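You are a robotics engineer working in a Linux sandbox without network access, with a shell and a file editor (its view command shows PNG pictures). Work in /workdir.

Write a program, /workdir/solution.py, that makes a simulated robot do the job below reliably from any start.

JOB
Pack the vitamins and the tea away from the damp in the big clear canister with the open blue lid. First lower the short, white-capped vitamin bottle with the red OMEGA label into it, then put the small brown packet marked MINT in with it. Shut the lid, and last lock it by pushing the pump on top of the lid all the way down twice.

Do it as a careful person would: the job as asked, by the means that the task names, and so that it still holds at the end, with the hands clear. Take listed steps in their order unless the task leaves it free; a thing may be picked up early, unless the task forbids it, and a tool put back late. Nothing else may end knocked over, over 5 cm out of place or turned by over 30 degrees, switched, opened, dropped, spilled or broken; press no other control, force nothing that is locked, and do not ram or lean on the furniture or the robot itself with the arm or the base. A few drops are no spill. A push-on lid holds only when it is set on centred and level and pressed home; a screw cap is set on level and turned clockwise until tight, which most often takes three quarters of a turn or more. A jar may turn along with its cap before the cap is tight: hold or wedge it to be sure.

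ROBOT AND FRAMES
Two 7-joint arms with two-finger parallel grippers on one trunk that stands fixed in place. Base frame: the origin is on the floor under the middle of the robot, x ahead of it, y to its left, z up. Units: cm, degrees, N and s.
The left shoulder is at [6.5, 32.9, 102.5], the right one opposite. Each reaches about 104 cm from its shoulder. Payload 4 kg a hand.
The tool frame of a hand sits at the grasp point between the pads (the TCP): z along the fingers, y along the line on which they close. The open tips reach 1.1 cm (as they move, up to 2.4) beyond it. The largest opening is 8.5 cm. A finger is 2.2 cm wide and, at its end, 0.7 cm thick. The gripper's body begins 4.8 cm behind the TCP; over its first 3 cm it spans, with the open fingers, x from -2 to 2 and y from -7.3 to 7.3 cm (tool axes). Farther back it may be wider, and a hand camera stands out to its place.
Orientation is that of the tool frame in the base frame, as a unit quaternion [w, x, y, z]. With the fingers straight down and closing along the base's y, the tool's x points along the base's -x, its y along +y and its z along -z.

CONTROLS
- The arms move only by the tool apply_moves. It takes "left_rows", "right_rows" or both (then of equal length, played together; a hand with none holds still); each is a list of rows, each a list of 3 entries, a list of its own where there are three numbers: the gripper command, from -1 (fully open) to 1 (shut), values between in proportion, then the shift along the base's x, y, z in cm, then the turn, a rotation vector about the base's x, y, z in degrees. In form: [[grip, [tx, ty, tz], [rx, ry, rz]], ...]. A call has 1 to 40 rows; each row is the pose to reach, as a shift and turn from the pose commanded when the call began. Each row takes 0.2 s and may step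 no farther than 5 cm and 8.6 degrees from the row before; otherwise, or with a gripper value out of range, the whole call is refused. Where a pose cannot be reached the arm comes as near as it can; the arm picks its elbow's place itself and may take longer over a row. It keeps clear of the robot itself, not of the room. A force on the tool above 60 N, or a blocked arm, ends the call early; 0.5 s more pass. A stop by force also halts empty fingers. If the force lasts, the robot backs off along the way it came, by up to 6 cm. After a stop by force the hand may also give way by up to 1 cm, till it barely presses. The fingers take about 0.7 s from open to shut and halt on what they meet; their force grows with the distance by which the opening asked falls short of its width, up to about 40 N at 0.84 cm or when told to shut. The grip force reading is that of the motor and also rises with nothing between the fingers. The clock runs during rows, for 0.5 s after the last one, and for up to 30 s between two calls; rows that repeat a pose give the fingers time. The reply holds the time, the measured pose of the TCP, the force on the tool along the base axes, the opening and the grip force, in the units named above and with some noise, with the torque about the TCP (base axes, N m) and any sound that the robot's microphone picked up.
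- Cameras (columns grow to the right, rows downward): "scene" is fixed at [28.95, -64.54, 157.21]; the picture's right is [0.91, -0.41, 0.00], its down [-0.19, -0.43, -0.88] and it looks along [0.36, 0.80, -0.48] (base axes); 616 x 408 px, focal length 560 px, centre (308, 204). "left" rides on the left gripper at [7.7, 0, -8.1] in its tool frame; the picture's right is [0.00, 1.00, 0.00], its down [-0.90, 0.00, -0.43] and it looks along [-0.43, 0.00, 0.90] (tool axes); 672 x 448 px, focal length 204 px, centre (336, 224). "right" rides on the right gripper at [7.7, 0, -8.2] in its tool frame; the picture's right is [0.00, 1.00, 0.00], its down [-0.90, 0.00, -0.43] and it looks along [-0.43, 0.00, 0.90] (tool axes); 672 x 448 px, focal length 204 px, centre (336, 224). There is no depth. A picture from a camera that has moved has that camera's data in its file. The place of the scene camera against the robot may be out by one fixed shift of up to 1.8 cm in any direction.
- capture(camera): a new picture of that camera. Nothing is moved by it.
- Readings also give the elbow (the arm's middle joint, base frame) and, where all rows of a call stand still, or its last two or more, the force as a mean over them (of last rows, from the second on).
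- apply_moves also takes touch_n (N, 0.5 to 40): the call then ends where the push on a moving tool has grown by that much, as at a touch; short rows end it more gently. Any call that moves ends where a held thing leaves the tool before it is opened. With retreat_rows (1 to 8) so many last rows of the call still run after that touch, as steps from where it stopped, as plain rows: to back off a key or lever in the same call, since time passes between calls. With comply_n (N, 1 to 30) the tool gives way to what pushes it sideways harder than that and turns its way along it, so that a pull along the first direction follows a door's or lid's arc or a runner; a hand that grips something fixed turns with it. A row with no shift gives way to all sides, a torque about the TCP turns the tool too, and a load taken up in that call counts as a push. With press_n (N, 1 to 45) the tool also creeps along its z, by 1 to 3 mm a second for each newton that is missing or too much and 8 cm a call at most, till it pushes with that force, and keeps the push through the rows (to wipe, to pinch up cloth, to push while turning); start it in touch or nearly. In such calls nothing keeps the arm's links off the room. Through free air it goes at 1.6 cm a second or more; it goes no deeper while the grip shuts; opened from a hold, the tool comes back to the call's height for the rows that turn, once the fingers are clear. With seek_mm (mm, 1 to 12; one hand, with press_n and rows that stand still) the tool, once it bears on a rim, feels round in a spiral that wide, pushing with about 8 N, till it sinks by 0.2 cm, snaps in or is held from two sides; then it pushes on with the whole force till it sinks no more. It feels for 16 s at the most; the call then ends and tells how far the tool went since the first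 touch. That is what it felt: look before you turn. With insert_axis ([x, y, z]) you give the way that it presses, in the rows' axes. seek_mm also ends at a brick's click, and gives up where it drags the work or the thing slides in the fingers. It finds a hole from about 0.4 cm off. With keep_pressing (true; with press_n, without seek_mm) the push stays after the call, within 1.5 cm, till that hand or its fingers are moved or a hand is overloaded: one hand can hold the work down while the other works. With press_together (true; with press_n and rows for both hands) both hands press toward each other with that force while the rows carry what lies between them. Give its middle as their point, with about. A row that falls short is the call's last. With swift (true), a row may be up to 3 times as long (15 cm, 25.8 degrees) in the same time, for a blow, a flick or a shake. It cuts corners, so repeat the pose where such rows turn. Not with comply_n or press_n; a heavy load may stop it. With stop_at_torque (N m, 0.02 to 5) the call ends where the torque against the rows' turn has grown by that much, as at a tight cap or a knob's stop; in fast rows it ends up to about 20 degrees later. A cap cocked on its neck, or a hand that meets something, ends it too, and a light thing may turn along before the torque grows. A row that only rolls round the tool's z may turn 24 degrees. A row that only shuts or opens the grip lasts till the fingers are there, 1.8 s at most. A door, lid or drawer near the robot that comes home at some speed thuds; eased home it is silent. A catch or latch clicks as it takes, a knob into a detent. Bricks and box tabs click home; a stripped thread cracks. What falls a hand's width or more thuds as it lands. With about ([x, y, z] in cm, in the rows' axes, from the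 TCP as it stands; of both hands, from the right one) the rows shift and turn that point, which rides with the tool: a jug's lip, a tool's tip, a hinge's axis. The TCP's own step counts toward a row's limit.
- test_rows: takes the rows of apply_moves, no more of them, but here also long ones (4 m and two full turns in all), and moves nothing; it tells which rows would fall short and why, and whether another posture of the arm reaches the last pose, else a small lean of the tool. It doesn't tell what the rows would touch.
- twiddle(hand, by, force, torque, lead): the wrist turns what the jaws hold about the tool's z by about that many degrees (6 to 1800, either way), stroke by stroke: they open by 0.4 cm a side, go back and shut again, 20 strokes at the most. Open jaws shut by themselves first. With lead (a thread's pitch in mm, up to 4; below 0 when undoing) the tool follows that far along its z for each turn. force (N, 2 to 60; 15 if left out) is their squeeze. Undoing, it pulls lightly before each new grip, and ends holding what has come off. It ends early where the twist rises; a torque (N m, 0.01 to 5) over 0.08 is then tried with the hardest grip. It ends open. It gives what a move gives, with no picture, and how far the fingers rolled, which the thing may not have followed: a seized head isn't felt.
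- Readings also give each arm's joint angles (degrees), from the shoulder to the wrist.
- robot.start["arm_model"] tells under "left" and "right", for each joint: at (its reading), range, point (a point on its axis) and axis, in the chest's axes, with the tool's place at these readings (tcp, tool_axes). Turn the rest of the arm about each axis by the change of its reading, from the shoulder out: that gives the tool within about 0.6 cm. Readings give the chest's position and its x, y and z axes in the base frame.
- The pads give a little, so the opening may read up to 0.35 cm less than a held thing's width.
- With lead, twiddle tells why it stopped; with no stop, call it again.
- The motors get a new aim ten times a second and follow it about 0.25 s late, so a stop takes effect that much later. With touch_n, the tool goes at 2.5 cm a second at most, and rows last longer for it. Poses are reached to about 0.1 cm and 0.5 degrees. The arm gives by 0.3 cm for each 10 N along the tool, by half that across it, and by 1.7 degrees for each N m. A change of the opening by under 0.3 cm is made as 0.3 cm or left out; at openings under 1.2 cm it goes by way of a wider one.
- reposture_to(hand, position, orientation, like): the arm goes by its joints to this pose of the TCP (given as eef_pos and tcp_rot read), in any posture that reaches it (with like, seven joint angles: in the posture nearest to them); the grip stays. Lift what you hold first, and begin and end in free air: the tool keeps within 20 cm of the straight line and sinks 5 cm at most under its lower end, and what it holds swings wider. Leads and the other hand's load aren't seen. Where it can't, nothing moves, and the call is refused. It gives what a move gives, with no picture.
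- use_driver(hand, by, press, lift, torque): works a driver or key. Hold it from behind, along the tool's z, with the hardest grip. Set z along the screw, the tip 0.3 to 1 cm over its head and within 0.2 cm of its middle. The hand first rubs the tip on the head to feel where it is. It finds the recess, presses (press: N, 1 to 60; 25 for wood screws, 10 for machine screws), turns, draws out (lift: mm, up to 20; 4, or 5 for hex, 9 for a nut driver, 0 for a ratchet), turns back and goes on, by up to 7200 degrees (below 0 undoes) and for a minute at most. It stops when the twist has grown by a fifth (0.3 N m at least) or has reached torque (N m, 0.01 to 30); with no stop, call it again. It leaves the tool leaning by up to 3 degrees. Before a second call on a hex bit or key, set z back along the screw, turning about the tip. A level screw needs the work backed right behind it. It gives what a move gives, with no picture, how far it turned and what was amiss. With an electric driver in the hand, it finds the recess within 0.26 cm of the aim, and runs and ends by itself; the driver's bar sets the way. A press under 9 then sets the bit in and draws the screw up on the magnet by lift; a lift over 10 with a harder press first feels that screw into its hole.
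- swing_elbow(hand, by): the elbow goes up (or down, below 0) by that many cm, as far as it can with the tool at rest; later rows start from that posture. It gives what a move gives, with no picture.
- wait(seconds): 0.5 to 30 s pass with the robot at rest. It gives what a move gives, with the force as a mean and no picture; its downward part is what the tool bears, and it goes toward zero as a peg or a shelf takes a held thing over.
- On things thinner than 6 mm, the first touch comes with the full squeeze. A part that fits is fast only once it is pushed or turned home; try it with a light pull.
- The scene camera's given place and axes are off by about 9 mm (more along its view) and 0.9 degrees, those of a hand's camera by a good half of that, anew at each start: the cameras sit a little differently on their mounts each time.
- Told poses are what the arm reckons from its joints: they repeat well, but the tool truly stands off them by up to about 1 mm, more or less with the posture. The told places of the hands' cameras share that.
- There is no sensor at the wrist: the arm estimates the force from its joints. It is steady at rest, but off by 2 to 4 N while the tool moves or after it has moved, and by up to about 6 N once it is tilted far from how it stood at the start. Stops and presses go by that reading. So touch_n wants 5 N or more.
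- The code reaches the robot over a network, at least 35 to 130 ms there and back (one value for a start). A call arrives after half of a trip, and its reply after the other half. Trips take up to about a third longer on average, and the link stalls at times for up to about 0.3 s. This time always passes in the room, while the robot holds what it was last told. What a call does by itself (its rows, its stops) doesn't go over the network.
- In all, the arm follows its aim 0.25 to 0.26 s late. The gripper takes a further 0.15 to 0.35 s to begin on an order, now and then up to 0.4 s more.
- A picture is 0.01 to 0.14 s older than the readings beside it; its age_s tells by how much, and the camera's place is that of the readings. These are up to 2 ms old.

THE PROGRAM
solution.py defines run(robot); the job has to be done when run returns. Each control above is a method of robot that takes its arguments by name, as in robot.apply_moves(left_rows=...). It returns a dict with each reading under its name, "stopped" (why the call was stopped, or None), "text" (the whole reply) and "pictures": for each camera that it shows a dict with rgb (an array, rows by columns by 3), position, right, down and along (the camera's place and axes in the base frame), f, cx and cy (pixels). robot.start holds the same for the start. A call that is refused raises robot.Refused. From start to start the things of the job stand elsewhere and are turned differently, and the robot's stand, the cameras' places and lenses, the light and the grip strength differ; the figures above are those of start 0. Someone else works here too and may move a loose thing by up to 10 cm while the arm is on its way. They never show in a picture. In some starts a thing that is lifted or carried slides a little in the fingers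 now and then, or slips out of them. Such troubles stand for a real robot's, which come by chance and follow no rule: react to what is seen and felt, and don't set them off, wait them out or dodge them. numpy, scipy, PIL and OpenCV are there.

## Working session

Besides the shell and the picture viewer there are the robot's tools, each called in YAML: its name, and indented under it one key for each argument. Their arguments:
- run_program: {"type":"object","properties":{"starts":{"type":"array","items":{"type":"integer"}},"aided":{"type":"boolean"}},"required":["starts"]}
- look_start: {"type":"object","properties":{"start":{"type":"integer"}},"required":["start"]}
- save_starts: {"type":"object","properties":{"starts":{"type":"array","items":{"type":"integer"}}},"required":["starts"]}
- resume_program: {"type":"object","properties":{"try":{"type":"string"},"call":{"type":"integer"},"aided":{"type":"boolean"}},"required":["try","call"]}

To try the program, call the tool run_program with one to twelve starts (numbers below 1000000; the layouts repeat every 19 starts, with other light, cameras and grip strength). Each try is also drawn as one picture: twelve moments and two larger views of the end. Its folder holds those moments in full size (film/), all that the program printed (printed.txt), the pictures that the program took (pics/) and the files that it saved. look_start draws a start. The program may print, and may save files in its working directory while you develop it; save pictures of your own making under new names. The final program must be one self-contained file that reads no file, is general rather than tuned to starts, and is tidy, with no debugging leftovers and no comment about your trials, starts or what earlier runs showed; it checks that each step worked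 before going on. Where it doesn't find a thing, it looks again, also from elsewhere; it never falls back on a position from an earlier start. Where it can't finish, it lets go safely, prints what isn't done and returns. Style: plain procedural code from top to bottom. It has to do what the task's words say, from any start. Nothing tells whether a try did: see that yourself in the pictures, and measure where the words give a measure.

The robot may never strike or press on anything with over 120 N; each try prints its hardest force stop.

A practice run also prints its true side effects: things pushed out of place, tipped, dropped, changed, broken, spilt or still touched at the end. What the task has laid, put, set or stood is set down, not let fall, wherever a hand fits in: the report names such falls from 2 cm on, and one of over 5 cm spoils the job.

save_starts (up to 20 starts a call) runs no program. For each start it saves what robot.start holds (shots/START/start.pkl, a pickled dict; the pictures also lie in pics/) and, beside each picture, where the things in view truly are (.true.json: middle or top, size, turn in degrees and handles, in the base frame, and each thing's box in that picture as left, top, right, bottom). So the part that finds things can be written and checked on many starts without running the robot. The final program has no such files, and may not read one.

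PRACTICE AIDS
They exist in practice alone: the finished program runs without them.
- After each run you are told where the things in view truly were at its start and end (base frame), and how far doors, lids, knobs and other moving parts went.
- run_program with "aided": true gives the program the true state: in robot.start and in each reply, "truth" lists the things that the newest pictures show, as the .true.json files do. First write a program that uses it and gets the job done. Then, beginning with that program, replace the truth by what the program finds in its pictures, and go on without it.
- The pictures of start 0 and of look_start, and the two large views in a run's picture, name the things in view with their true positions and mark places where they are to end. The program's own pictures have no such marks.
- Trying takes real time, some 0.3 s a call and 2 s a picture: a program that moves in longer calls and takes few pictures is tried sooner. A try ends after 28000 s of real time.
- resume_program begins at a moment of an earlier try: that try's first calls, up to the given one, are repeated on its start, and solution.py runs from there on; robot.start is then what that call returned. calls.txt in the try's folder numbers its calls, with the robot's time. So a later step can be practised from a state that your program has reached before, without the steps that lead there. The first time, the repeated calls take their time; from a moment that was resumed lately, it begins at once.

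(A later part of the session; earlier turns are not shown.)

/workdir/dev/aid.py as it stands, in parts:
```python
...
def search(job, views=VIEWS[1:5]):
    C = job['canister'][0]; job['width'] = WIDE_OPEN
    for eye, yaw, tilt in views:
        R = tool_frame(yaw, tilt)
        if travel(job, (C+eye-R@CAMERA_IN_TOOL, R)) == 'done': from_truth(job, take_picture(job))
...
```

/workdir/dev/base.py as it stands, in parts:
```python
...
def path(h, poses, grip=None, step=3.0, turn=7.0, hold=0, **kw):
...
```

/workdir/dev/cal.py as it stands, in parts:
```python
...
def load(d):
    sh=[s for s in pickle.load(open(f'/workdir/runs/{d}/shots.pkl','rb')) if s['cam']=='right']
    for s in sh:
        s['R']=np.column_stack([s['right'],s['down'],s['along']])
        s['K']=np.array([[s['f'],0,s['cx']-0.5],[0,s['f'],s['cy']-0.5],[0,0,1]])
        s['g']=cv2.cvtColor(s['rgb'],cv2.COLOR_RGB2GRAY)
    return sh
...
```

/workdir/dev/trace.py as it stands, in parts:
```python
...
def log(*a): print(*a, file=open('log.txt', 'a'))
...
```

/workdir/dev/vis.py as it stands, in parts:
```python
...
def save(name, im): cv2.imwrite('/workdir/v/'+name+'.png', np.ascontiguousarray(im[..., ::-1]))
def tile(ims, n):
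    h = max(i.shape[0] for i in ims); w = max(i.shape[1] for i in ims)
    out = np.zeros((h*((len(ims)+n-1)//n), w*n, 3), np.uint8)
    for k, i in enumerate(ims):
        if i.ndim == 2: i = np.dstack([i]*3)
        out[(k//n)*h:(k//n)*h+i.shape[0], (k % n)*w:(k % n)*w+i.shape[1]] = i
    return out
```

run_program:
  starts: [40,41,42,43,50,54]
  aided: true

```text
start 40: the program ran to its end; ended at 144 s after 64 calls; force stops 0; side effects: none; picture: runs/012_start40/film.png
truly, at the start (base frame, cm): vitamin bottle middle [73.8, 17.2, 96.2], turned -40.0 degrees; vacuum canister top [59.5, -3.0, 91.5], turned -90.0 degrees; mint packet middle [59.4, 10.2, 92.2], turned -9.0 degrees; vacuum canister lid middle [69.5, -3.0, 111.5], turned to 100.0 degrees (shut 0.0, open 100.0); vacuum canister pump middle [76.6, -3.0, 110.0], slid to -0.0 (shut 0.0, open 2.5); vitamin bottle middle [55.2, 35.5, 97.5], turned -40.0 degrees; throat spray bottle middle [56.5, 30.0, 98.2], turned -40.0 degrees; fridge magnet middle [49.1, 55.5, 105.0], turned -90.0 degrees; vitamin bottle middle [59.0, 23.5, 97.7], turned -40.0 degrees; fridge magnet middle [49.1, 61.1, 115.4], turned -90.0 degrees; hob power key middle [60.1, -34.8, 91.6], slid to -0.0 (shut 0.0, open 0.2); hob minus key middle [60.1, -38.8, 91.6], slid to -0.0 (shut 0.0, open 0.2); hob plus key middle [60.1, -42.8, 91.6], slid to -0.0 (shut 0.0, open 0.2); fridge magnet middle [49.1, 63.6, 105.0], turned -90.0 degrees; fridge magnet middle [49.1, 53.8, 89.0], turned -90.0 degrees; vitamin bottle middle [62.8, 18.5, 96.5], turned -40.0 degrees
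truly, at the end (base frame, cm): vitamin bottle middle [58.8, 0.9, 96.6], turned 40.0 degrees; vacuum canister top [59.5, -3.0, 91.5], turned -90.0 degrees; mint packet middle [59.8, -5.0, 92.6], turned -81.0 degrees; vacuum canister lid middle [59.2, -3.0, 103.1], turned to -0.0 degrees (shut 0.0, open 100.0); vacuum canister pump middle [59.5, -3.0, 110.3], slid to -0.0 (shut 0.0, open 2.5); vacuum canister air release key middle [59.5, -7.5, 103.6], slid to -0.0 (shut 0.0, open 0.2); vacuum canister middle [60.3, -3.0, 96.9], turned -90.0 degrees; fridge magnet middle [49.1, 61.1, 115.4], turned -90.0 degrees; fridge magnet middle [49.1, 55.5, 105.0], turned -90.0 degrees; fridge magnet middle [49.1, 63.6, 105.0], turned -90.0 degrees; fridge magnet middle [49.1, 70.4, 105.0], turned -90.0 degrees; fridge magnet middle [49.1, 65.4, 97.0], turned -90.0 degrees; vitamin bottle middle [62.8, 18.5, 96.5], turned -40.0 degrees; fridge door middle [52.6, 71.6, 125.2], turned to 0.0 degrees (shut 0.0, open 112.0); fridge magnet middle [49.1, 53.8, 89.0], turned -90.0 degrees; fridge magnet middle [49.1, 60.8, 89.9], turned -90.0 degrees
truly, parts that move: vacuum canister lid turns from 0 (shut) to 100 (open) degrees: 100 at the start, -0 to 100 on the way, -0 at the end; vacuum canister pump slides from 0 (shut) to 25 (open) mm: -0 at the start, -0 to 25 on the way, -0 at the end; hob power key slides from 0 (shut) to 2 (open) mm: -0 at the start, -0 to -0 on the way, -0 at the end; hob minus key slides from 0 (shut) to 2 (open) mm: -0 at the start, -0 to -0 on the way, -0 at the end; hob plus key slides from 0 (shut) to 2 (open) mm: -0 at the start, -0 to -0 on the way, -0 at the end; hob one zone key slides from 0 (shut) to 2 (open) mm: -0 at the start, -0 to -0 on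 the way, -0 at the end; hob two zone key slides from 0 (shut) to 2 (open) mm: -0 at the start, -0 to -0 on the way, -0 at the end; hob three zone key slides from 0 (shut) to 2 (open) mm: -0 at the start, -0 to -0 on the way, -0 at the end

start 41: the program ran to its end; ended at 146 s after 64 calls; force stops 0; side effects: none; picture: runs/012_start41/film.png
truly, at the start (base frame, cm): vitamin bottle middle [73.8, 17.2, 96.2], turned -40.0 degrees; vacuum canister top [59.5, -3.0, 91.5], turned -90.0 degrees; mint packet middle [61.1, 10.0, 92.2], turned -103.0 degrees; vacuum canister lid middle [69.5, -3.0, 111.5], turned to 100.0 degrees (shut 0.0, open 100.0); vacuum canister pump middle [76.6, -3.0, 110.0], slid to -0.0 (shut 0.0, open 2.5); vitamin bottle middle [55.2, 35.5, 97.5], turned -40.0 degrees; throat spray bottle middle [56.5, 30.0, 98.2], turned -40.0 degrees; fridge magnet middle [49.1, 55.5, 105.0], turned -90.0 degrees; vitamin bottle middle [59.0, 23.5, 97.7], turned -40.0 degrees; fridge magnet middle [49.1, 61.1, 115.4], turned -90.0 degrees; hob power key middle [60.1, -34.8, 91.6], slid to -0.0 (shut 0.0, open 0.2); hob minus key middle [60.1, -38.8, 91.6], slid to -0.0 (shut 0.0, open 0.2); hob plus key middle [60.1, -42.8, 91.6], slid to -0.0 (shut 0.0, open 0.2); fridge magnet middle [49.1, 63.6, 105.0], turned -90.0 degrees; fridge magnet middle [49.1, 53.8, 89.0], turned -90.0 degrees; vitamin bottle middle [62.8, 18.5, 96.5], turned -40.0 degrees
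truly, at the end (base frame, cm): vitamin bottle middle [58.8, 0.8, 96.6], turned 40.0 degrees; vacuum canister top [59.5, -3.0, 91.5], turned -90.0 degrees; mint packet middle [59.7, -4.4, 92.6], turned -166.0 degrees; vacuum canister lid middle [59.2, -3.0, 103.1], turned to -0.0 degrees (shut 0.0, open 100.0); vacuum canister pump middle [59.5, -3.0, 110.3], slid to -0.0 (shut 0.0, open 2.5); vacuum canister air release key middle [59.5, -7.5, 103.6], slid to -0.0 (shut 0.0, open 0.2); vacuum canister middle [60.3, -3.0, 96.9], turned -90.0 degrees; fridge magnet middle [49.1, 61.1, 115.4], turned -90.0 degrees; fridge magnet middle [49.1, 55.5, 105.0], turned -90.0 degrees; fridge magnet middle [49.1, 63.6, 105.0], turned -90.0 degrees; fridge magnet middle [49.1, 70.4, 105.0], turned -90.0 degrees; fridge magnet middle [49.1, 65.4, 97.0], turned -90.0 degrees; vitamin bottle middle [62.8, 18.5, 96.5], turned -40.0 degrees; magnetic planner middle [49.3, 67.0, 137.0], turned -90.0 degrees; fridge door middle [52.6, 71.6, 125.2], turned to 0.0 degrees (shut 0.0, open 112.0); fridge magnet middle [49.1, 53.8, 89.0], turned -90.0 degrees
truly, parts that move: vacuum canister lid turns from 0 (shut) to 100 (open) degrees: 100 at the start, -0 to 100 on the way, -0 at the end; vacuum canister pump slides from 0 (shut) to 25 (open) mm: -0 at the start, -0 to 25 on the way, -0 at the end; hob power key slides from 0 (shut) to 2 (open) mm: -0 at the start, -0 to -0 on the way, -0 at the end; hob minus key slides from 0 (shut) to 2 (open) mm: -0 at the start, -0 to -0 on the way, -0 at the end; hob plus key slides from 0 (shut) to 2 (open) mm: -0 at the start, -0 to -0 on the way, -0 at the end; fridge door turns from 0 (shut) to 112 (open) degrees: 0 at the start, 0 to 0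 on the way, 0 at the end; corner unit drawer slides from 0 (shut) to 450 (open) mm: 0 at the start, 0 to 0 on the way, 0 at the end; soda maker seal slides from 0 (shut) to 12 (open) mm: 0 at the start, 0 to 0 on the way, 0 at the end

start 42: the program ran to its end; ended at 152 s after 65 calls; force stops 0; side effects: none; picture: runs/012_start42/film.png
truly, at the start (base frame, cm): vitamin bottle middle [68.8, 12.2, 96.2], turned -40.0 degrees; vacuum canister top [54.5, -8.0, 91.5], turned -90.0 degrees; mint packet middle [48.3, 7.2, 92.2], turned 29.0 degrees; vacuum canister lid middle [64.5, -8.0, 111.5], turned to 100.0 degrees (shut 0.0, open 100.0); vacuum canister pump middle [71.6, -8.0, 110.0], slid to -0.0 (shut 0.0, open 2.5); fridge magnet middle [44.1, 50.5, 105.0], turned -90.0 degrees; vitamin bottle middle [50.2, 30.5, 97.5], turned -40.0 degrees; throat spray bottle middle [51.5, 25.0, 98.2], turned -40.0 degrees; fridge magnet middle [44.1, 56.1, 115.4], turned -90.0 degrees; vitamin bottle middle [54.0, 18.5, 97.7], turned -40.0 degrees; fridge magnet middle [44.1, 58.6, 105.0], turned -90.0 degrees; hob power key middle [55.1, -39.8, 91.6], slid to -0.0 (shut 0.0, open 0.2); fridge magnet middle [44.1, 48.8, 89.0], turned -90.0 degrees; hob minus key middle [55.1, -43.8, 91.6], slid to -0.0 (shut 0.0, open 0.2); fridge magnet middle [44.1, 60.4, 97.0], turned -90.0 degrees; fridge magnet middle [44.1, 55.8, 89.9], turned -90.0 degrees
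truly, at the end (base frame, cm): vitamin bottle middle [53.8, -4.1, 96.6], turned 71.0 degrees; vacuum canister top [54.5, -8.0, 91.5], turned -90.0 degrees; mint packet middle [54.9, -10.5, 92.6], turned -79.0 degrees; vacuum canister lid middle [54.2, -8.0, 103.1], turned to -0.0 degrees (shut 0.0, open 100.0); vacuum canister pump middle [54.5, -8.0, 110.3], slid to -0.0 (shut 0.0, open 2.5); vacuum canister air release key middle [54.5, -12.5, 103.6], slid to -0.0 (shut 0.0, open 0.2); fridge magnet middle [44.1, 56.1, 115.4], turned -90.0 degrees; fridge magnet middle [44.1, 50.5, 105.0], turned -90.0 degrees; fridge magnet middle [44.1, 58.6, 105.0], turned -90.0 degrees; vacuum canister middle [55.3, -8.0, 96.9], turned -90.0 degrees; fridge magnet middle [44.1, 65.4, 105.0], turned -90.0 degrees; fridge magnet middle [44.1, 60.4, 97.0], turned -90.0 degrees; fridge door middle [47.6, 66.6, 125.2], turned to 0.0 degrees (shut 0.0, open 112.0); fridge magnet middle [44.1, 69.2, 97.1], turned -90.0 degrees; fridge magnet middle [44.1, 55.8, 89.9], turned -90.0 degrees; fridge magnet middle [44.1, 48.8, 89.0], turned -90.0 degrees
truly, parts that move: vacuum canister lid turns from 0 (shut) to 100 (open) degrees: 100 at the start, -0 to 100 on the way, -0 at the end; vacuum canister pump slides from 0 (shut) to 25 (open) mm: -0 at the start, -0 to 25 on the way, -0 at the end; hob power key slides from 0 (shut) to 2 (open) mm: -0 at the start, -0 to -0 on the way, -0 at the end; hob minus key slides from 0 (shut) to 2 (open) mm: -0 at the start, -0 to -0 on the way, -0 at the end; fridge door turns from 0 (shut) to 112 (open) degrees: 0 at the start, 0 to 0 on the way, 0 at the end; hob one zone key slides from 0 (shut) to 2 (open) mm: -0 at the start, -0 to -0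 on the way, -0 at the end; vacuum canister air release key slides from 0 (shut) to 2 (open) mm: -0 at the start, -0 to -0 on the way, -0 at the end; corner unit drawer slides from 0 (shut) to 450 (open) mm: 0 at the start, 0 to 0 on the way, 0 at the end

start 43: the program ran to its end; ended at 144 s after 64 calls; force stops 0; side effects: none; picture: runs/012_start43/film.png
truly, at the start (base frame, cm): vitamin bottle middle [78.8, 17.2, 96.2], turned -40.0 degrees; vacuum canister top [64.5, -3.0, 91.5], turned -90.0 degrees; mint packet middle [58.4, 14.2, 92.2], turned 173.0 degrees; vacuum canister lid middle [74.5, -3.0, 111.5], turned to 100.0 degrees (shut 0.0, open 100.0); vacuum canister pump middle [81.6, -3.0, 110.0], slid to -0.0 (shut 0.0, open 2.5); vitamin bottle middle [60.2, 35.5, 97.5], turned -40.0 degrees; throat spray bottle middle [61.5, 30.0, 98.2], turned -40.0 degrees; fridge magnet middle [54.1, 55.5, 105.0], turned -90.0 degrees; fridge magnet middle [54.1, 58.0, 120.6], turned -90.0 degrees; vitamin bottle middle [64.0, 23.5, 97.7], turned -40.0 degrees; fridge magnet middle [54.1, 61.1, 115.4], turned -90.0 degrees; hob power key middle [65.1, -34.8, 91.6], slid to -0.0 (shut 0.0, open 0.2); fridge magnet middle [54.1, 63.6, 105.0], turned -90.0 degrees; hob minus key middle [65.1, -38.8, 91.6], slid to -0.0 (shut 0.0, open 0.2); fridge magnet middle [54.1, 53.8, 89.0], turned -90.0 degrees; hob plus key middle [65.1, -42.8, 91.6], slid to -0.0 (shut 0.0, open 0.2)
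truly, at the end (base frame, cm): vitamin bottle middle [63.8, 1.0, 96.6], turned 40.0 degrees; vacuum canister top [64.5, -3.0, 91.5], turned -90.0 degrees; mint packet middle [64.8, -4.6, 92.6], turned 100.0 degrees; vacuum canister lid middle [64.2, -3.0, 103.1], turned to 0.0 degrees (shut 0.0, open 100.0); vacuum canister pump middle [64.5, -3.0, 110.3], slid to -0.0 (shut 0.0, open 2.5); vacuum canister air release key middle [64.5, -7.5, 103.6], slid to -0.0 (shut 0.0, open 0.2); vacuum canister middle [65.3, -3.0, 96.9], turned -90.0 degrees; fridge magnet middle [54.1, 58.0, 120.6], turned -90.0 degrees; fridge magnet middle [54.1, 61.1, 115.4], turned -90.0 degrees; fridge magnet middle [54.1, 55.5, 105.0], turned -90.0 degrees; fridge magnet middle [54.1, 64.9, 121.2], turned -90.0 degrees; fridge magnet middle [54.1, 63.6, 105.0], turned -90.0 degrees; fridge magnet middle [54.1, 68.3, 113.8], turned -90.0 degrees; vitamin bottle middle [67.8, 18.5, 96.5], turned -40.0 degrees; fridge magnet middle [54.1, 70.1, 121.1], turned -90.0 degrees; fridge magnet middle [54.1, 70.4, 105.0], turned -90.0 degrees
truly, parts that move: vacuum canister lid turns from 0 (shut) to 100 (open) degrees: 100 at the start, -0 to 100 on the way, 0 at the end; vacuum canister pump slides from 0 (shut) to 25 (open) mm: -0 at the start, -0 to 25 on the way, -0 at the end; hob power key slides from 0 (shut) to 2 (open) mm: -0 at the start, -0 to -0 on the way, -0 at the end; hob minus key slides from 0 (shut) to 2 (open) mm: -0 at the start, -0 to -0 on the way, -0 at the end; hob plus key slides from 0 (shut) to 2 (open) mm: -0 at the start, -0 to -0 on the way, -0 at the end; hob one zone key slides from 0 (shut) to 2 (open) mm: -0 at the start, -0 to -0 on the way, -0 at the end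; corner unit drawer slides from 0 (shut) to 450 (open) mm: 0 at the start, 0 to 0 on the way, 0 at the end; soda maker seal slides from 0 (shut) to 12 (open) mm: 0 at the start, 0 to 0 on the way, 0 at the end

start 50: the program ran to its end; ended at 146 s after 64 calls; force stops 0; side effects: none; picture: runs/012_start50/film.png
truly, at the start (base frame, cm): vitamin bottle middle [58.8, 3.6, 96.2], turned 4.0 degrees; vacuum canister top [54.5, -8.0, 91.5], turned -90.0 degrees; mint packet middle [51.0, 6.0, 92.2], turned -90.0 degrees; vacuum canister lid middle [64.5, -8.0, 111.5], turned to 100.0 degrees (shut 0.0, open 100.0); vacuum canister pump middle [71.6, -8.0, 110.0], slid to -0.0 (shut 0.0, open 2.5); fridge magnet middle [44.1, 50.5, 105.0], turned -90.0 degrees; vitamin bottle middle [50.2, 30.5, 97.5], turned -40.0 degrees; fridge magnet middle [44.1, 53.0, 120.6], turned -90.0 degrees; throat spray bottle middle [51.5, 25.0, 98.2], turned -40.0 degrees; fridge magnet middle [44.1, 56.1, 115.4], turned -90.0 degrees; vitamin bottle middle [54.0, 18.5, 97.7], turned -40.0 degrees; fridge magnet middle [44.1, 58.6, 105.0], turned -90.0 degrees; hob power key middle [55.1, -39.8, 91.6], slid to -0.0 (shut 0.0, open 0.2); fridge magnet middle [44.1, 48.8, 89.0], turned -90.0 degrees; hob minus key middle [55.1, -43.8, 91.6], slid to -0.0 (shut 0.0, open 0.2); fridge magnet middle [44.1, 60.4, 97.0], turned -90.0 degrees
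truly, at the end (base frame, cm): vitamin bottle middle [53.8, -4.3, 96.6], turned 54.0 degrees; vacuum canister top [54.5, -8.1, 91.5], turned -90.0 degrees; mint packet middle [54.8, -10.0, 92.6], turned -169.0 degrees; vacuum canister lid middle [54.2, -8.1, 103.1], turned to -0.0 degrees (shut 0.0, open 100.0); vacuum canister pump middle [54.5, -8.1, 110.3], slid to -0.0 (shut 0.0, open 2.5); vacuum canister air release key middle [54.5, -12.6, 103.6], slid to -0.0 (shut 0.0, open 0.2); fridge magnet middle [44.1, 56.1, 115.4], turned -90.0 degrees; fridge magnet middle [44.1, 53.0, 120.6], turned -90.0 degrees; fridge magnet middle [44.1, 50.5, 105.0], turned -90.0 degrees; fridge magnet middle [44.1, 58.6, 105.0], turned -90.0 degrees; vacuum canister middle [55.2, -8.1, 96.9], turned -90.0 degrees; fridge magnet middle [44.1, 65.4, 105.0], turned -90.0 degrees; fridge magnet middle [44.1, 60.4, 97.0], turned -90.0 degrees; fridge door middle [47.6, 66.6, 125.2], turned to 0.0 degrees (shut 0.0, open 112.0); fridge magnet middle [44.1, 69.2, 97.1], turned -90.0 degrees; fridge magnet middle [44.1, 55.8, 89.9], turned -90.0 degrees
truly, parts that move: vacuum canister lid turns from 0 (shut) to 100 (open) degrees: 100 at the start, -0 to 100 on the way, -0 at the end; vacuum canister pump slides from 0 (shut) to 25 (open) mm: -0 at the start, -0 to 25 on the way, -0 at the end; hob power key slides from 0 (shut) to 2 (open) mm: -0 at the start, -0 to -0 on the way, -0 at the end; hob minus key slides from 0 (shut) to 2 (open) mm: -0 at the start, -0 to -0 on the way, -0 at the end; fridge door turns from 0 (shut) to 112 (open) degrees: 0 at the start, 0 to 0 on the way, 0 at the end; hob one zone key slides from 0 (shut) to 2 (open) mm: -0 at the start, -0 to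 -0 on the way, -0 at the end; corner unit drawer slides from 0 (shut) to 450 (open) mm: 0 at the start, 0 to 0 on the way, 0 at the end; vacuum canister air release key slides from 0 (shut) to 2 (open) mm: -0 at the start, -0 to -0 on the way, -0 at the end

start 54: the program ran to its end; ended at 157 s after 67 calls; force stops 0; side effects: none; picture: runs/012_start54/film.png
truly, at the start (base frame, cm): vitamin bottle middle [68.8, 12.2, 96.2], turned -40.0 degrees; vacuum canister top [54.5, -8.0, 91.5], turned -90.0 degrees; mint packet middle [60.0, 4.7, 92.2], turned -50.0 degrees; vacuum canister lid middle [64.5, -8.0, 111.5], turned to 100.0 degrees (shut 0.0, open 100.0); vacuum canister pump middle [71.6, -8.0, 110.0], slid to -0.0 (shut 0.0, open 2.5); fridge magnet middle [44.1, 50.5, 105.0], turned -90.0 degrees; vitamin bottle middle [50.2, 30.5, 97.5], turned -40.0 degrees; throat spray bottle middle [51.5, 25.0, 98.2], turned -40.0 degrees; fridge magnet middle [44.1, 56.1, 115.4], turned -90.0 degrees; vitamin bottle middle [54.0, 18.5, 97.7], turned -40.0 degrees; fridge magnet middle [44.1, 58.6, 105.0], turned -90.0 degrees; hob power key middle [55.1, -39.8, 91.6], slid to -0.0 (shut 0.0, open 0.2); fridge magnet middle [44.1, 48.8, 89.0], turned -90.0 degrees; hob minus key middle [55.1, -43.8, 91.6], slid to -0.0 (shut 0.0, open 0.2); fridge magnet middle [44.1, 60.4, 97.0], turned -90.0 degrees; fridge magnet middle [44.1, 55.8, 89.9], turned -90.0 degrees
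truly, at the end (base frame, cm): vitamin bottle middle [53.9, -4.1, 96.6], turned 70.0 degrees; vacuum canister top [54.5, -8.0, 91.5], turned -90.0 degrees; mint packet middle [54.8, -10.5, 92.6], turned 97.0 degrees; vacuum canister lid middle [54.2, -8.0, 103.1], turned to -0.0 degrees (shut 0.0, open 100.0); vacuum canister pump middle [54.5, -8.0, 110.3], slid to -0.0 (shut 0.0, open 2.5); vacuum canister air release key middle [54.5, -12.5, 103.6], slid to -0.0 (shut 0.0, open 0.2); fridge magnet middle [44.1, 56.1, 115.4], turned -90.0 degrees; fridge magnet middle [44.1, 50.5, 105.0], turned -90.0 degrees; fridge magnet middle [44.1, 58.6, 105.0], turned -90.0 degrees; vacuum canister middle [55.3, -8.0, 96.9], turned -90.0 degrees; fridge magnet middle [44.1, 65.4, 105.0], turned -90.0 degrees; fridge magnet middle [44.1, 60.4, 97.0], turned -90.0 degrees; fridge door middle [47.6, 66.6, 125.2], turned to 0.0 degrees (shut 0.0, open 112.0); fridge magnet middle [44.1, 69.2, 97.1], turned -90.0 degrees; fridge magnet middle [44.1, 55.8, 89.9], turned -90.0 degrees; fridge magnet middle [44.1, 48.8, 89.0], turned -90.0 degrees
truly, parts that move: vacuum canister lid turns from 0 (shut) to 100 (open) degrees: 100 at the start, -0 to 100 on the way, -0 at the end; vacuum canister pump slides from 0 (shut) to 25 (open) mm: -0 at the start, -0 to 25 on the way, -0 at the end; hob power key slides from 0 (shut) to 2 (open) mm: -0 at the start, -0 to -0 on the way, -0 at the end; hob minus key slides from 0 (shut) to 2 (open) mm: -0 at the start, -0 to -0 on the way, -0 at the end; fridge door turns from 0 (shut) to 112 (open) degrees: 0 at the start, 0 to 0 on the way, 0 at the end; corner unit drawer slides from 0 (shut) to 450 (open) mm: 0 at the start, 0 to 0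 on the way, 0 at the end; soda maker seal slides from 0 (shut) to 12 (open) mm: 0 at the start, 0 to 0 on the way, 0 at the end; vacuum canister air release key slides from 0 (shut) to 2 (open) mm: -0 at the start, -0 to -0 on the way, -0 at the end
```

```bash
cd /workdir && grep -h swing runs/012_start4[02]/log.txt; for s in 40 41 42 43 50 54; do echo == $s; grep -E "heard|lost|short|False|choose" runs/012_start$s/log.txt | cut -c1-170; done; python3 - <<'E'
import re
for s in (40,41,42,43,50,54):
    L=open(f'/workdir/runs/012_start{s}/log.txt').read().split('\n')
    for nm in ('bottle','packet'):
        seq=[]
        for l in L:
            m=re.search(r"\('%s', (\[[^\]]*\]), (\d+)"%nm,l)
            if m and l[:6].strip() and l[7:8].isalpha() and (not seq or seq[-1][1]!=m.group(1)): seq.append((l[:6].strip(),m.group(1),m.group(2)))
        print(s,nm,' '.join('%s:%s/%s'%x for x in seq).replace(', ',','))
E
grep shut_lid runs/012_start40/log.txt | cut -c1-290
```

```text
    swing [-17.79, -31.2, 137.09] [-3.3, -43.1, 142.3] [ 45 -19 -22 120  53  49 -80] 3.0s [ 0.11 -0.07  0.01]
    swing [37.1, -34.31, 130.8] [33.32, -28.8, 134.21] [ 10  41 -17  42 -23  91  76] 2.7s [-0.01  0.02  0.02]
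    swing [-17.69, -31.29, 137.19] [-4.2, -42.68, 142.1] [ 41 -19 -25 120  52  48 -78] 3.0s [ 0.   -0.01  0.02]
    swing [22.5, -43.01, 139.89] [20.31, -36.91, 141.89] [-13  21 -28  74 -18  81  79] 2.0s [-0.04  0.03  0.1 ]
    swing [34.6, -42.69, 131.8] [27.8, -33.51, 138.51] [  0  32 -24  60 -22  85  81] 4.9s [-0.01  0.    0.01]
== 40
    choose_grip 0.1s ('bottle', 'y20 t35', 35, 'room 0.68')
    choose_grip 0.4s ('packet', 'y-9 t40', (1, 40, -1, 0), 'room 1.10')
== 41
    choose_grip 0.1s ('bottle', 'y20 t35', 35, 'room 0.68')
    choose_grip 0.2s ('packet', 'y-13 t50', (0, 50, -1, 0), 'room 0.34')
== 42
    choose_grip 0.2s ('bottle', 'y-10 t35', 35, 'room 1.08')
    choose_grip 2.1s ('packet', 'y29 t20', (1, 20, -1, 0), 'room 1.43')
== 43
    choose_grip 0.1s ('bottle', 'y20 t45', 45, 'room 0.69')
    choose_grip 2.0s ('packet', 'y-7 t30', (1, 30, -1, 0), 'room 1.41')
== 50
    choose_grip 0.2s ('bottle', 'y50 t35', 35, 'room 0.55')
    choose_grip 2.0s ('packet', 'y0 t30', (0, 30, -1, 0), 'room 1.47')
== 54
    choose_grip 0.2s ('bottle', 'y-10 t35', 35, 'room 1.08')
    choose_grip 0.7s ('packet', 'y-53 t22', (1, 20, 0, 9), 'room 0.74')
 135.3 shut_lid done 18 [ 44.66  -9.54 102.41] y-20 t90 err 0.06 F [0.0, 3.0, 1.0] w 3.04 0.0 q [-12  42  -1 137 -98  90  91]  ['heard: thud'] [('bottle', [53.9, -4.1, 96
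40 bottle 5.3:[73.8,17.2,96.2]/0 46.4:[73.8,17.3,96.3]/0 47.8:[73.8,17.3,97.7]/0 54.2:[58.8,1.0,109.2]/1 55.3:[58.8,0.9,109.2]/0 61.4:[58.8,0.9,96.7]/0 62.9:[58.8,0.9,96.6]/0
40 packet 5.3:[59.4,10.2,92.2]/0 81.8:[59.4,10.2,92.3]/0 83.1:[59.4,10.2,93.8]/0 90.3:[60.2,-5.7,106.5]/38 91.5:[60.1,-5.7,106.5]/38 97.3:[59.9,-5.7,94.2]/38 98.9:[59.8,-5.0,92.6]/0
41 bottle 5.3:[73.8,17.2,96.2]/0 47.0:[73.8,17.2,96.3]/0 48.4:[73.8,17.2,97.7]/0 54.8:[58.9,0.8,109.3]/0 55.9:[58.8,0.9,109.2]/1 62.1:[58.8,0.8,96.7]/0 63.7:[58.8,0.8,96.6]/0
41 packet 5.3:[61.1,10.0,92.2]/0 83.0:[61.1,9.9,92.3]/0 84.4:[61.1,10.0,93.8]/0 91.8:[59.9,-4.7,106.6]/46 92.9:[59.9,-4.7,106.5]/46 98.7:[59.8,-4.7,94.0]/44 100.8:[59.7,-4.4,92.6]/0
42 bottle 5.4:[68.8,12.2,96.2]/0 49.7:[68.8,12.2,96.3]/0 51.1:[68.8,12.2,97.7]/0 58.6:[53.8,-4.2,109.3]/0 59.8:[53.8,-4.1,109.3]/0 66.3:[53.8,-4.1,96.7]/0 67.7:[53.8,-4.1,96.6]/0
42 packet 5.4:[48.3,7.2,92.2]/0 88.3:[48.3,7.2,92.3]/0 89.7:[48.3,7.2,93.7]/0 97.1:[55.0,-10.8,105.8]/16 98.3:[55.1,-10.8,105.8]/16 104.1:[55.0,-10.8,93.6]/19 105.7:[54.9,-10.5,92.6]/0
43 bottle 4.7:[78.8,17.2,96.2]/0 45.6:[78.8,17.2,96.3]/0 47.0:[78.8,17.2,97.7]/0 53.6:[63.8,0.9,109.3]/0 54.6:[63.9,0.8,109.2]/0 60.9:[63.8,1.0,96.7]/0 62.4:[63.8,1.0,96.6]/0
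43 packet 4.7:[58.4,14.2,92.2]/0 81.3:[58.5,14.3,92.2]/0 82.7:[58.5,14.2,93.7]/0 88.7:[65.4,-5.1,106.5]/35 95.8:[64.9,-5.3,94.0]/30 97.3:[64.8,-4.6,92.6]/0
50 bottle 4.8:[58.8,3.6,96.2]/0 46.1:[58.9,3.5,96.3]/0 47.5:[58.9,3.5,97.7]/0 53.0:[53.8,-4.2,109.2]/0 54.1:[53.8,-4.1,109.2]/0 60.3:[53.8,-4.2,96.6]/0 103.4:[53.7,-4.3,96.6]/0 136.1:[53.8,-4.3,96.6]/0
50 packet 4.8:[51.0,6.0,92.2]/0 83.2:[51.0,5.9,92.2]/0 84.6:[51.0,5.9,93.7]/0 90.7:[55.0,-10.1,106.0]/24 92.0:[54.9,-10.3,106.1]/24 98.0:[54.9,-10.2,93.7]/24 99.7:[54.8,-9.9,92.7]/0 103.4:[54.8,-10.0,92.6]/0
54 bottle 5.2:[68.8,12.2,96.2]/0 47.6:[68.8,12.3,96.3]/0 48.9:[68.8,12.3,97.7]/0 56.4:[53.8,-4.2,109.3]/0 57.4:[53.8,-4.1,109.2]/0 63.5:[53.8,-4.1,96.7]/0 65.1:[53.9,-4.1,96.6]/0
54 packet 5.2:[60.0,4.7,92.2]/0 85.6:[60.0,4.7,92.3]/0 86.9:[60.0,4.7,93.7]/0 96.9:[54.9,-10.0,106.4]/27 103.8:[54.9,-10.0,94.2]/27 105.4:[54.8,-10.5,92.6]/0
 107.3 shut_lid/travel done 20 [ 67.56 -11.99 120.48] y160 t90 err 0.07 F [-1.4, 3.4, 2.6] w 3.0 0.1 q [ -4  36   9  86 -99  85 -68]   [('bottle', [58.8, 0.9, 96.6], 0), ('packet', [59.8, -5.0, 92.6], 0), ('er lid', 100.0, ''), ('r pump', -0.0, '')]
 111.3 shut_lid done 17 [ 70.24  -4.45 120.43] y158 t90 err 0.07 F [-1.7, 3.0, 2.9] w 2.96 0.0 q [   4   38    8   81 -103   77  -70]   [('bottle', [58.8, 0.9, 96.6], 0), ('packet', [59.8, -5.0, 92.6], 0), ('er lid', 100.0, ''), ('r pump', -0.0, '')]
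 116.0 shut_lid done 20 [ 54.16  -4.51 114.93] y-20 t90 err 0.11 F [-1.0, 4.2, 3.1] w 3.0 0.3 q [   7   26   11  117 -107   83    9]   [('bottle', [58.8, 0.9, 96.6], 0), ('packet', [59.8, -5.0, 92.6], 0), ('er lid', 39.8, ''), ('r pump', -0.0, '')]
 119.6 shut_lid done 15 [ 50.02  -4.54 106.3 ] y-20 t90 err 0.07 F [-0.6, 4.6, 2.4] w 3.0 0.3 q [   8   36   12  128 -109   92   60]   [('bottle', [58.8, 0.9, 96.6], 0), ('packet', [59.8, -5.0, 92.6], 0), ('er lid', 8.0, ''), ('r pump', -0.0, '')]
 123.7 shut_lid done 18 [ 49.67  -4.52 102.53] y-20 t90 err 0.07 F [-1.1, 3.8, 4.3] w 3.0 0.0 q [   8   43   13  129 -110   95   80]   [('bottle', [58.8, 0.9, 96.6], 0), ('packet', [59.8, -5.0, 92.6], 0), ('er lid', -0.0, ''), ('r pump', -0.0, '')]
 126.1 shut_lid done 9 [ 46.86 -11.98 102.45] y-20 t90 err 0.09 F [-1.2, 4.3, 2.4] w 3.0 0.1 q [ -3  43  17 133 -96 101  84]   [('bottle', [58.8, 0.9, 96.6], 0), ('packet', [59.8, -5.0, 92.6], 0), ('er lid', -0.0, ''), ('r pump', -0.0, '')]
```

```bash
cd /workdir && cat > dev/t1.py <<'E'
import sys; sys.path.insert(0,'/workdir/dev')
from vis import *
ims=[]
for s in (40,43,54):
    sh=pickle.load(open(f'runs/012_start{s}/shots.pkl','rb'))
    ims+=[x['rgb'][40:400,86:586] for x in (sh[8],sh[9],sh[11],sh[12],sh[13],sh[14],sh[15],sh[16])]
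save('a',tile(ims[:16],4))
E
python3 dev/t1.py
```

```text
(no output)
```

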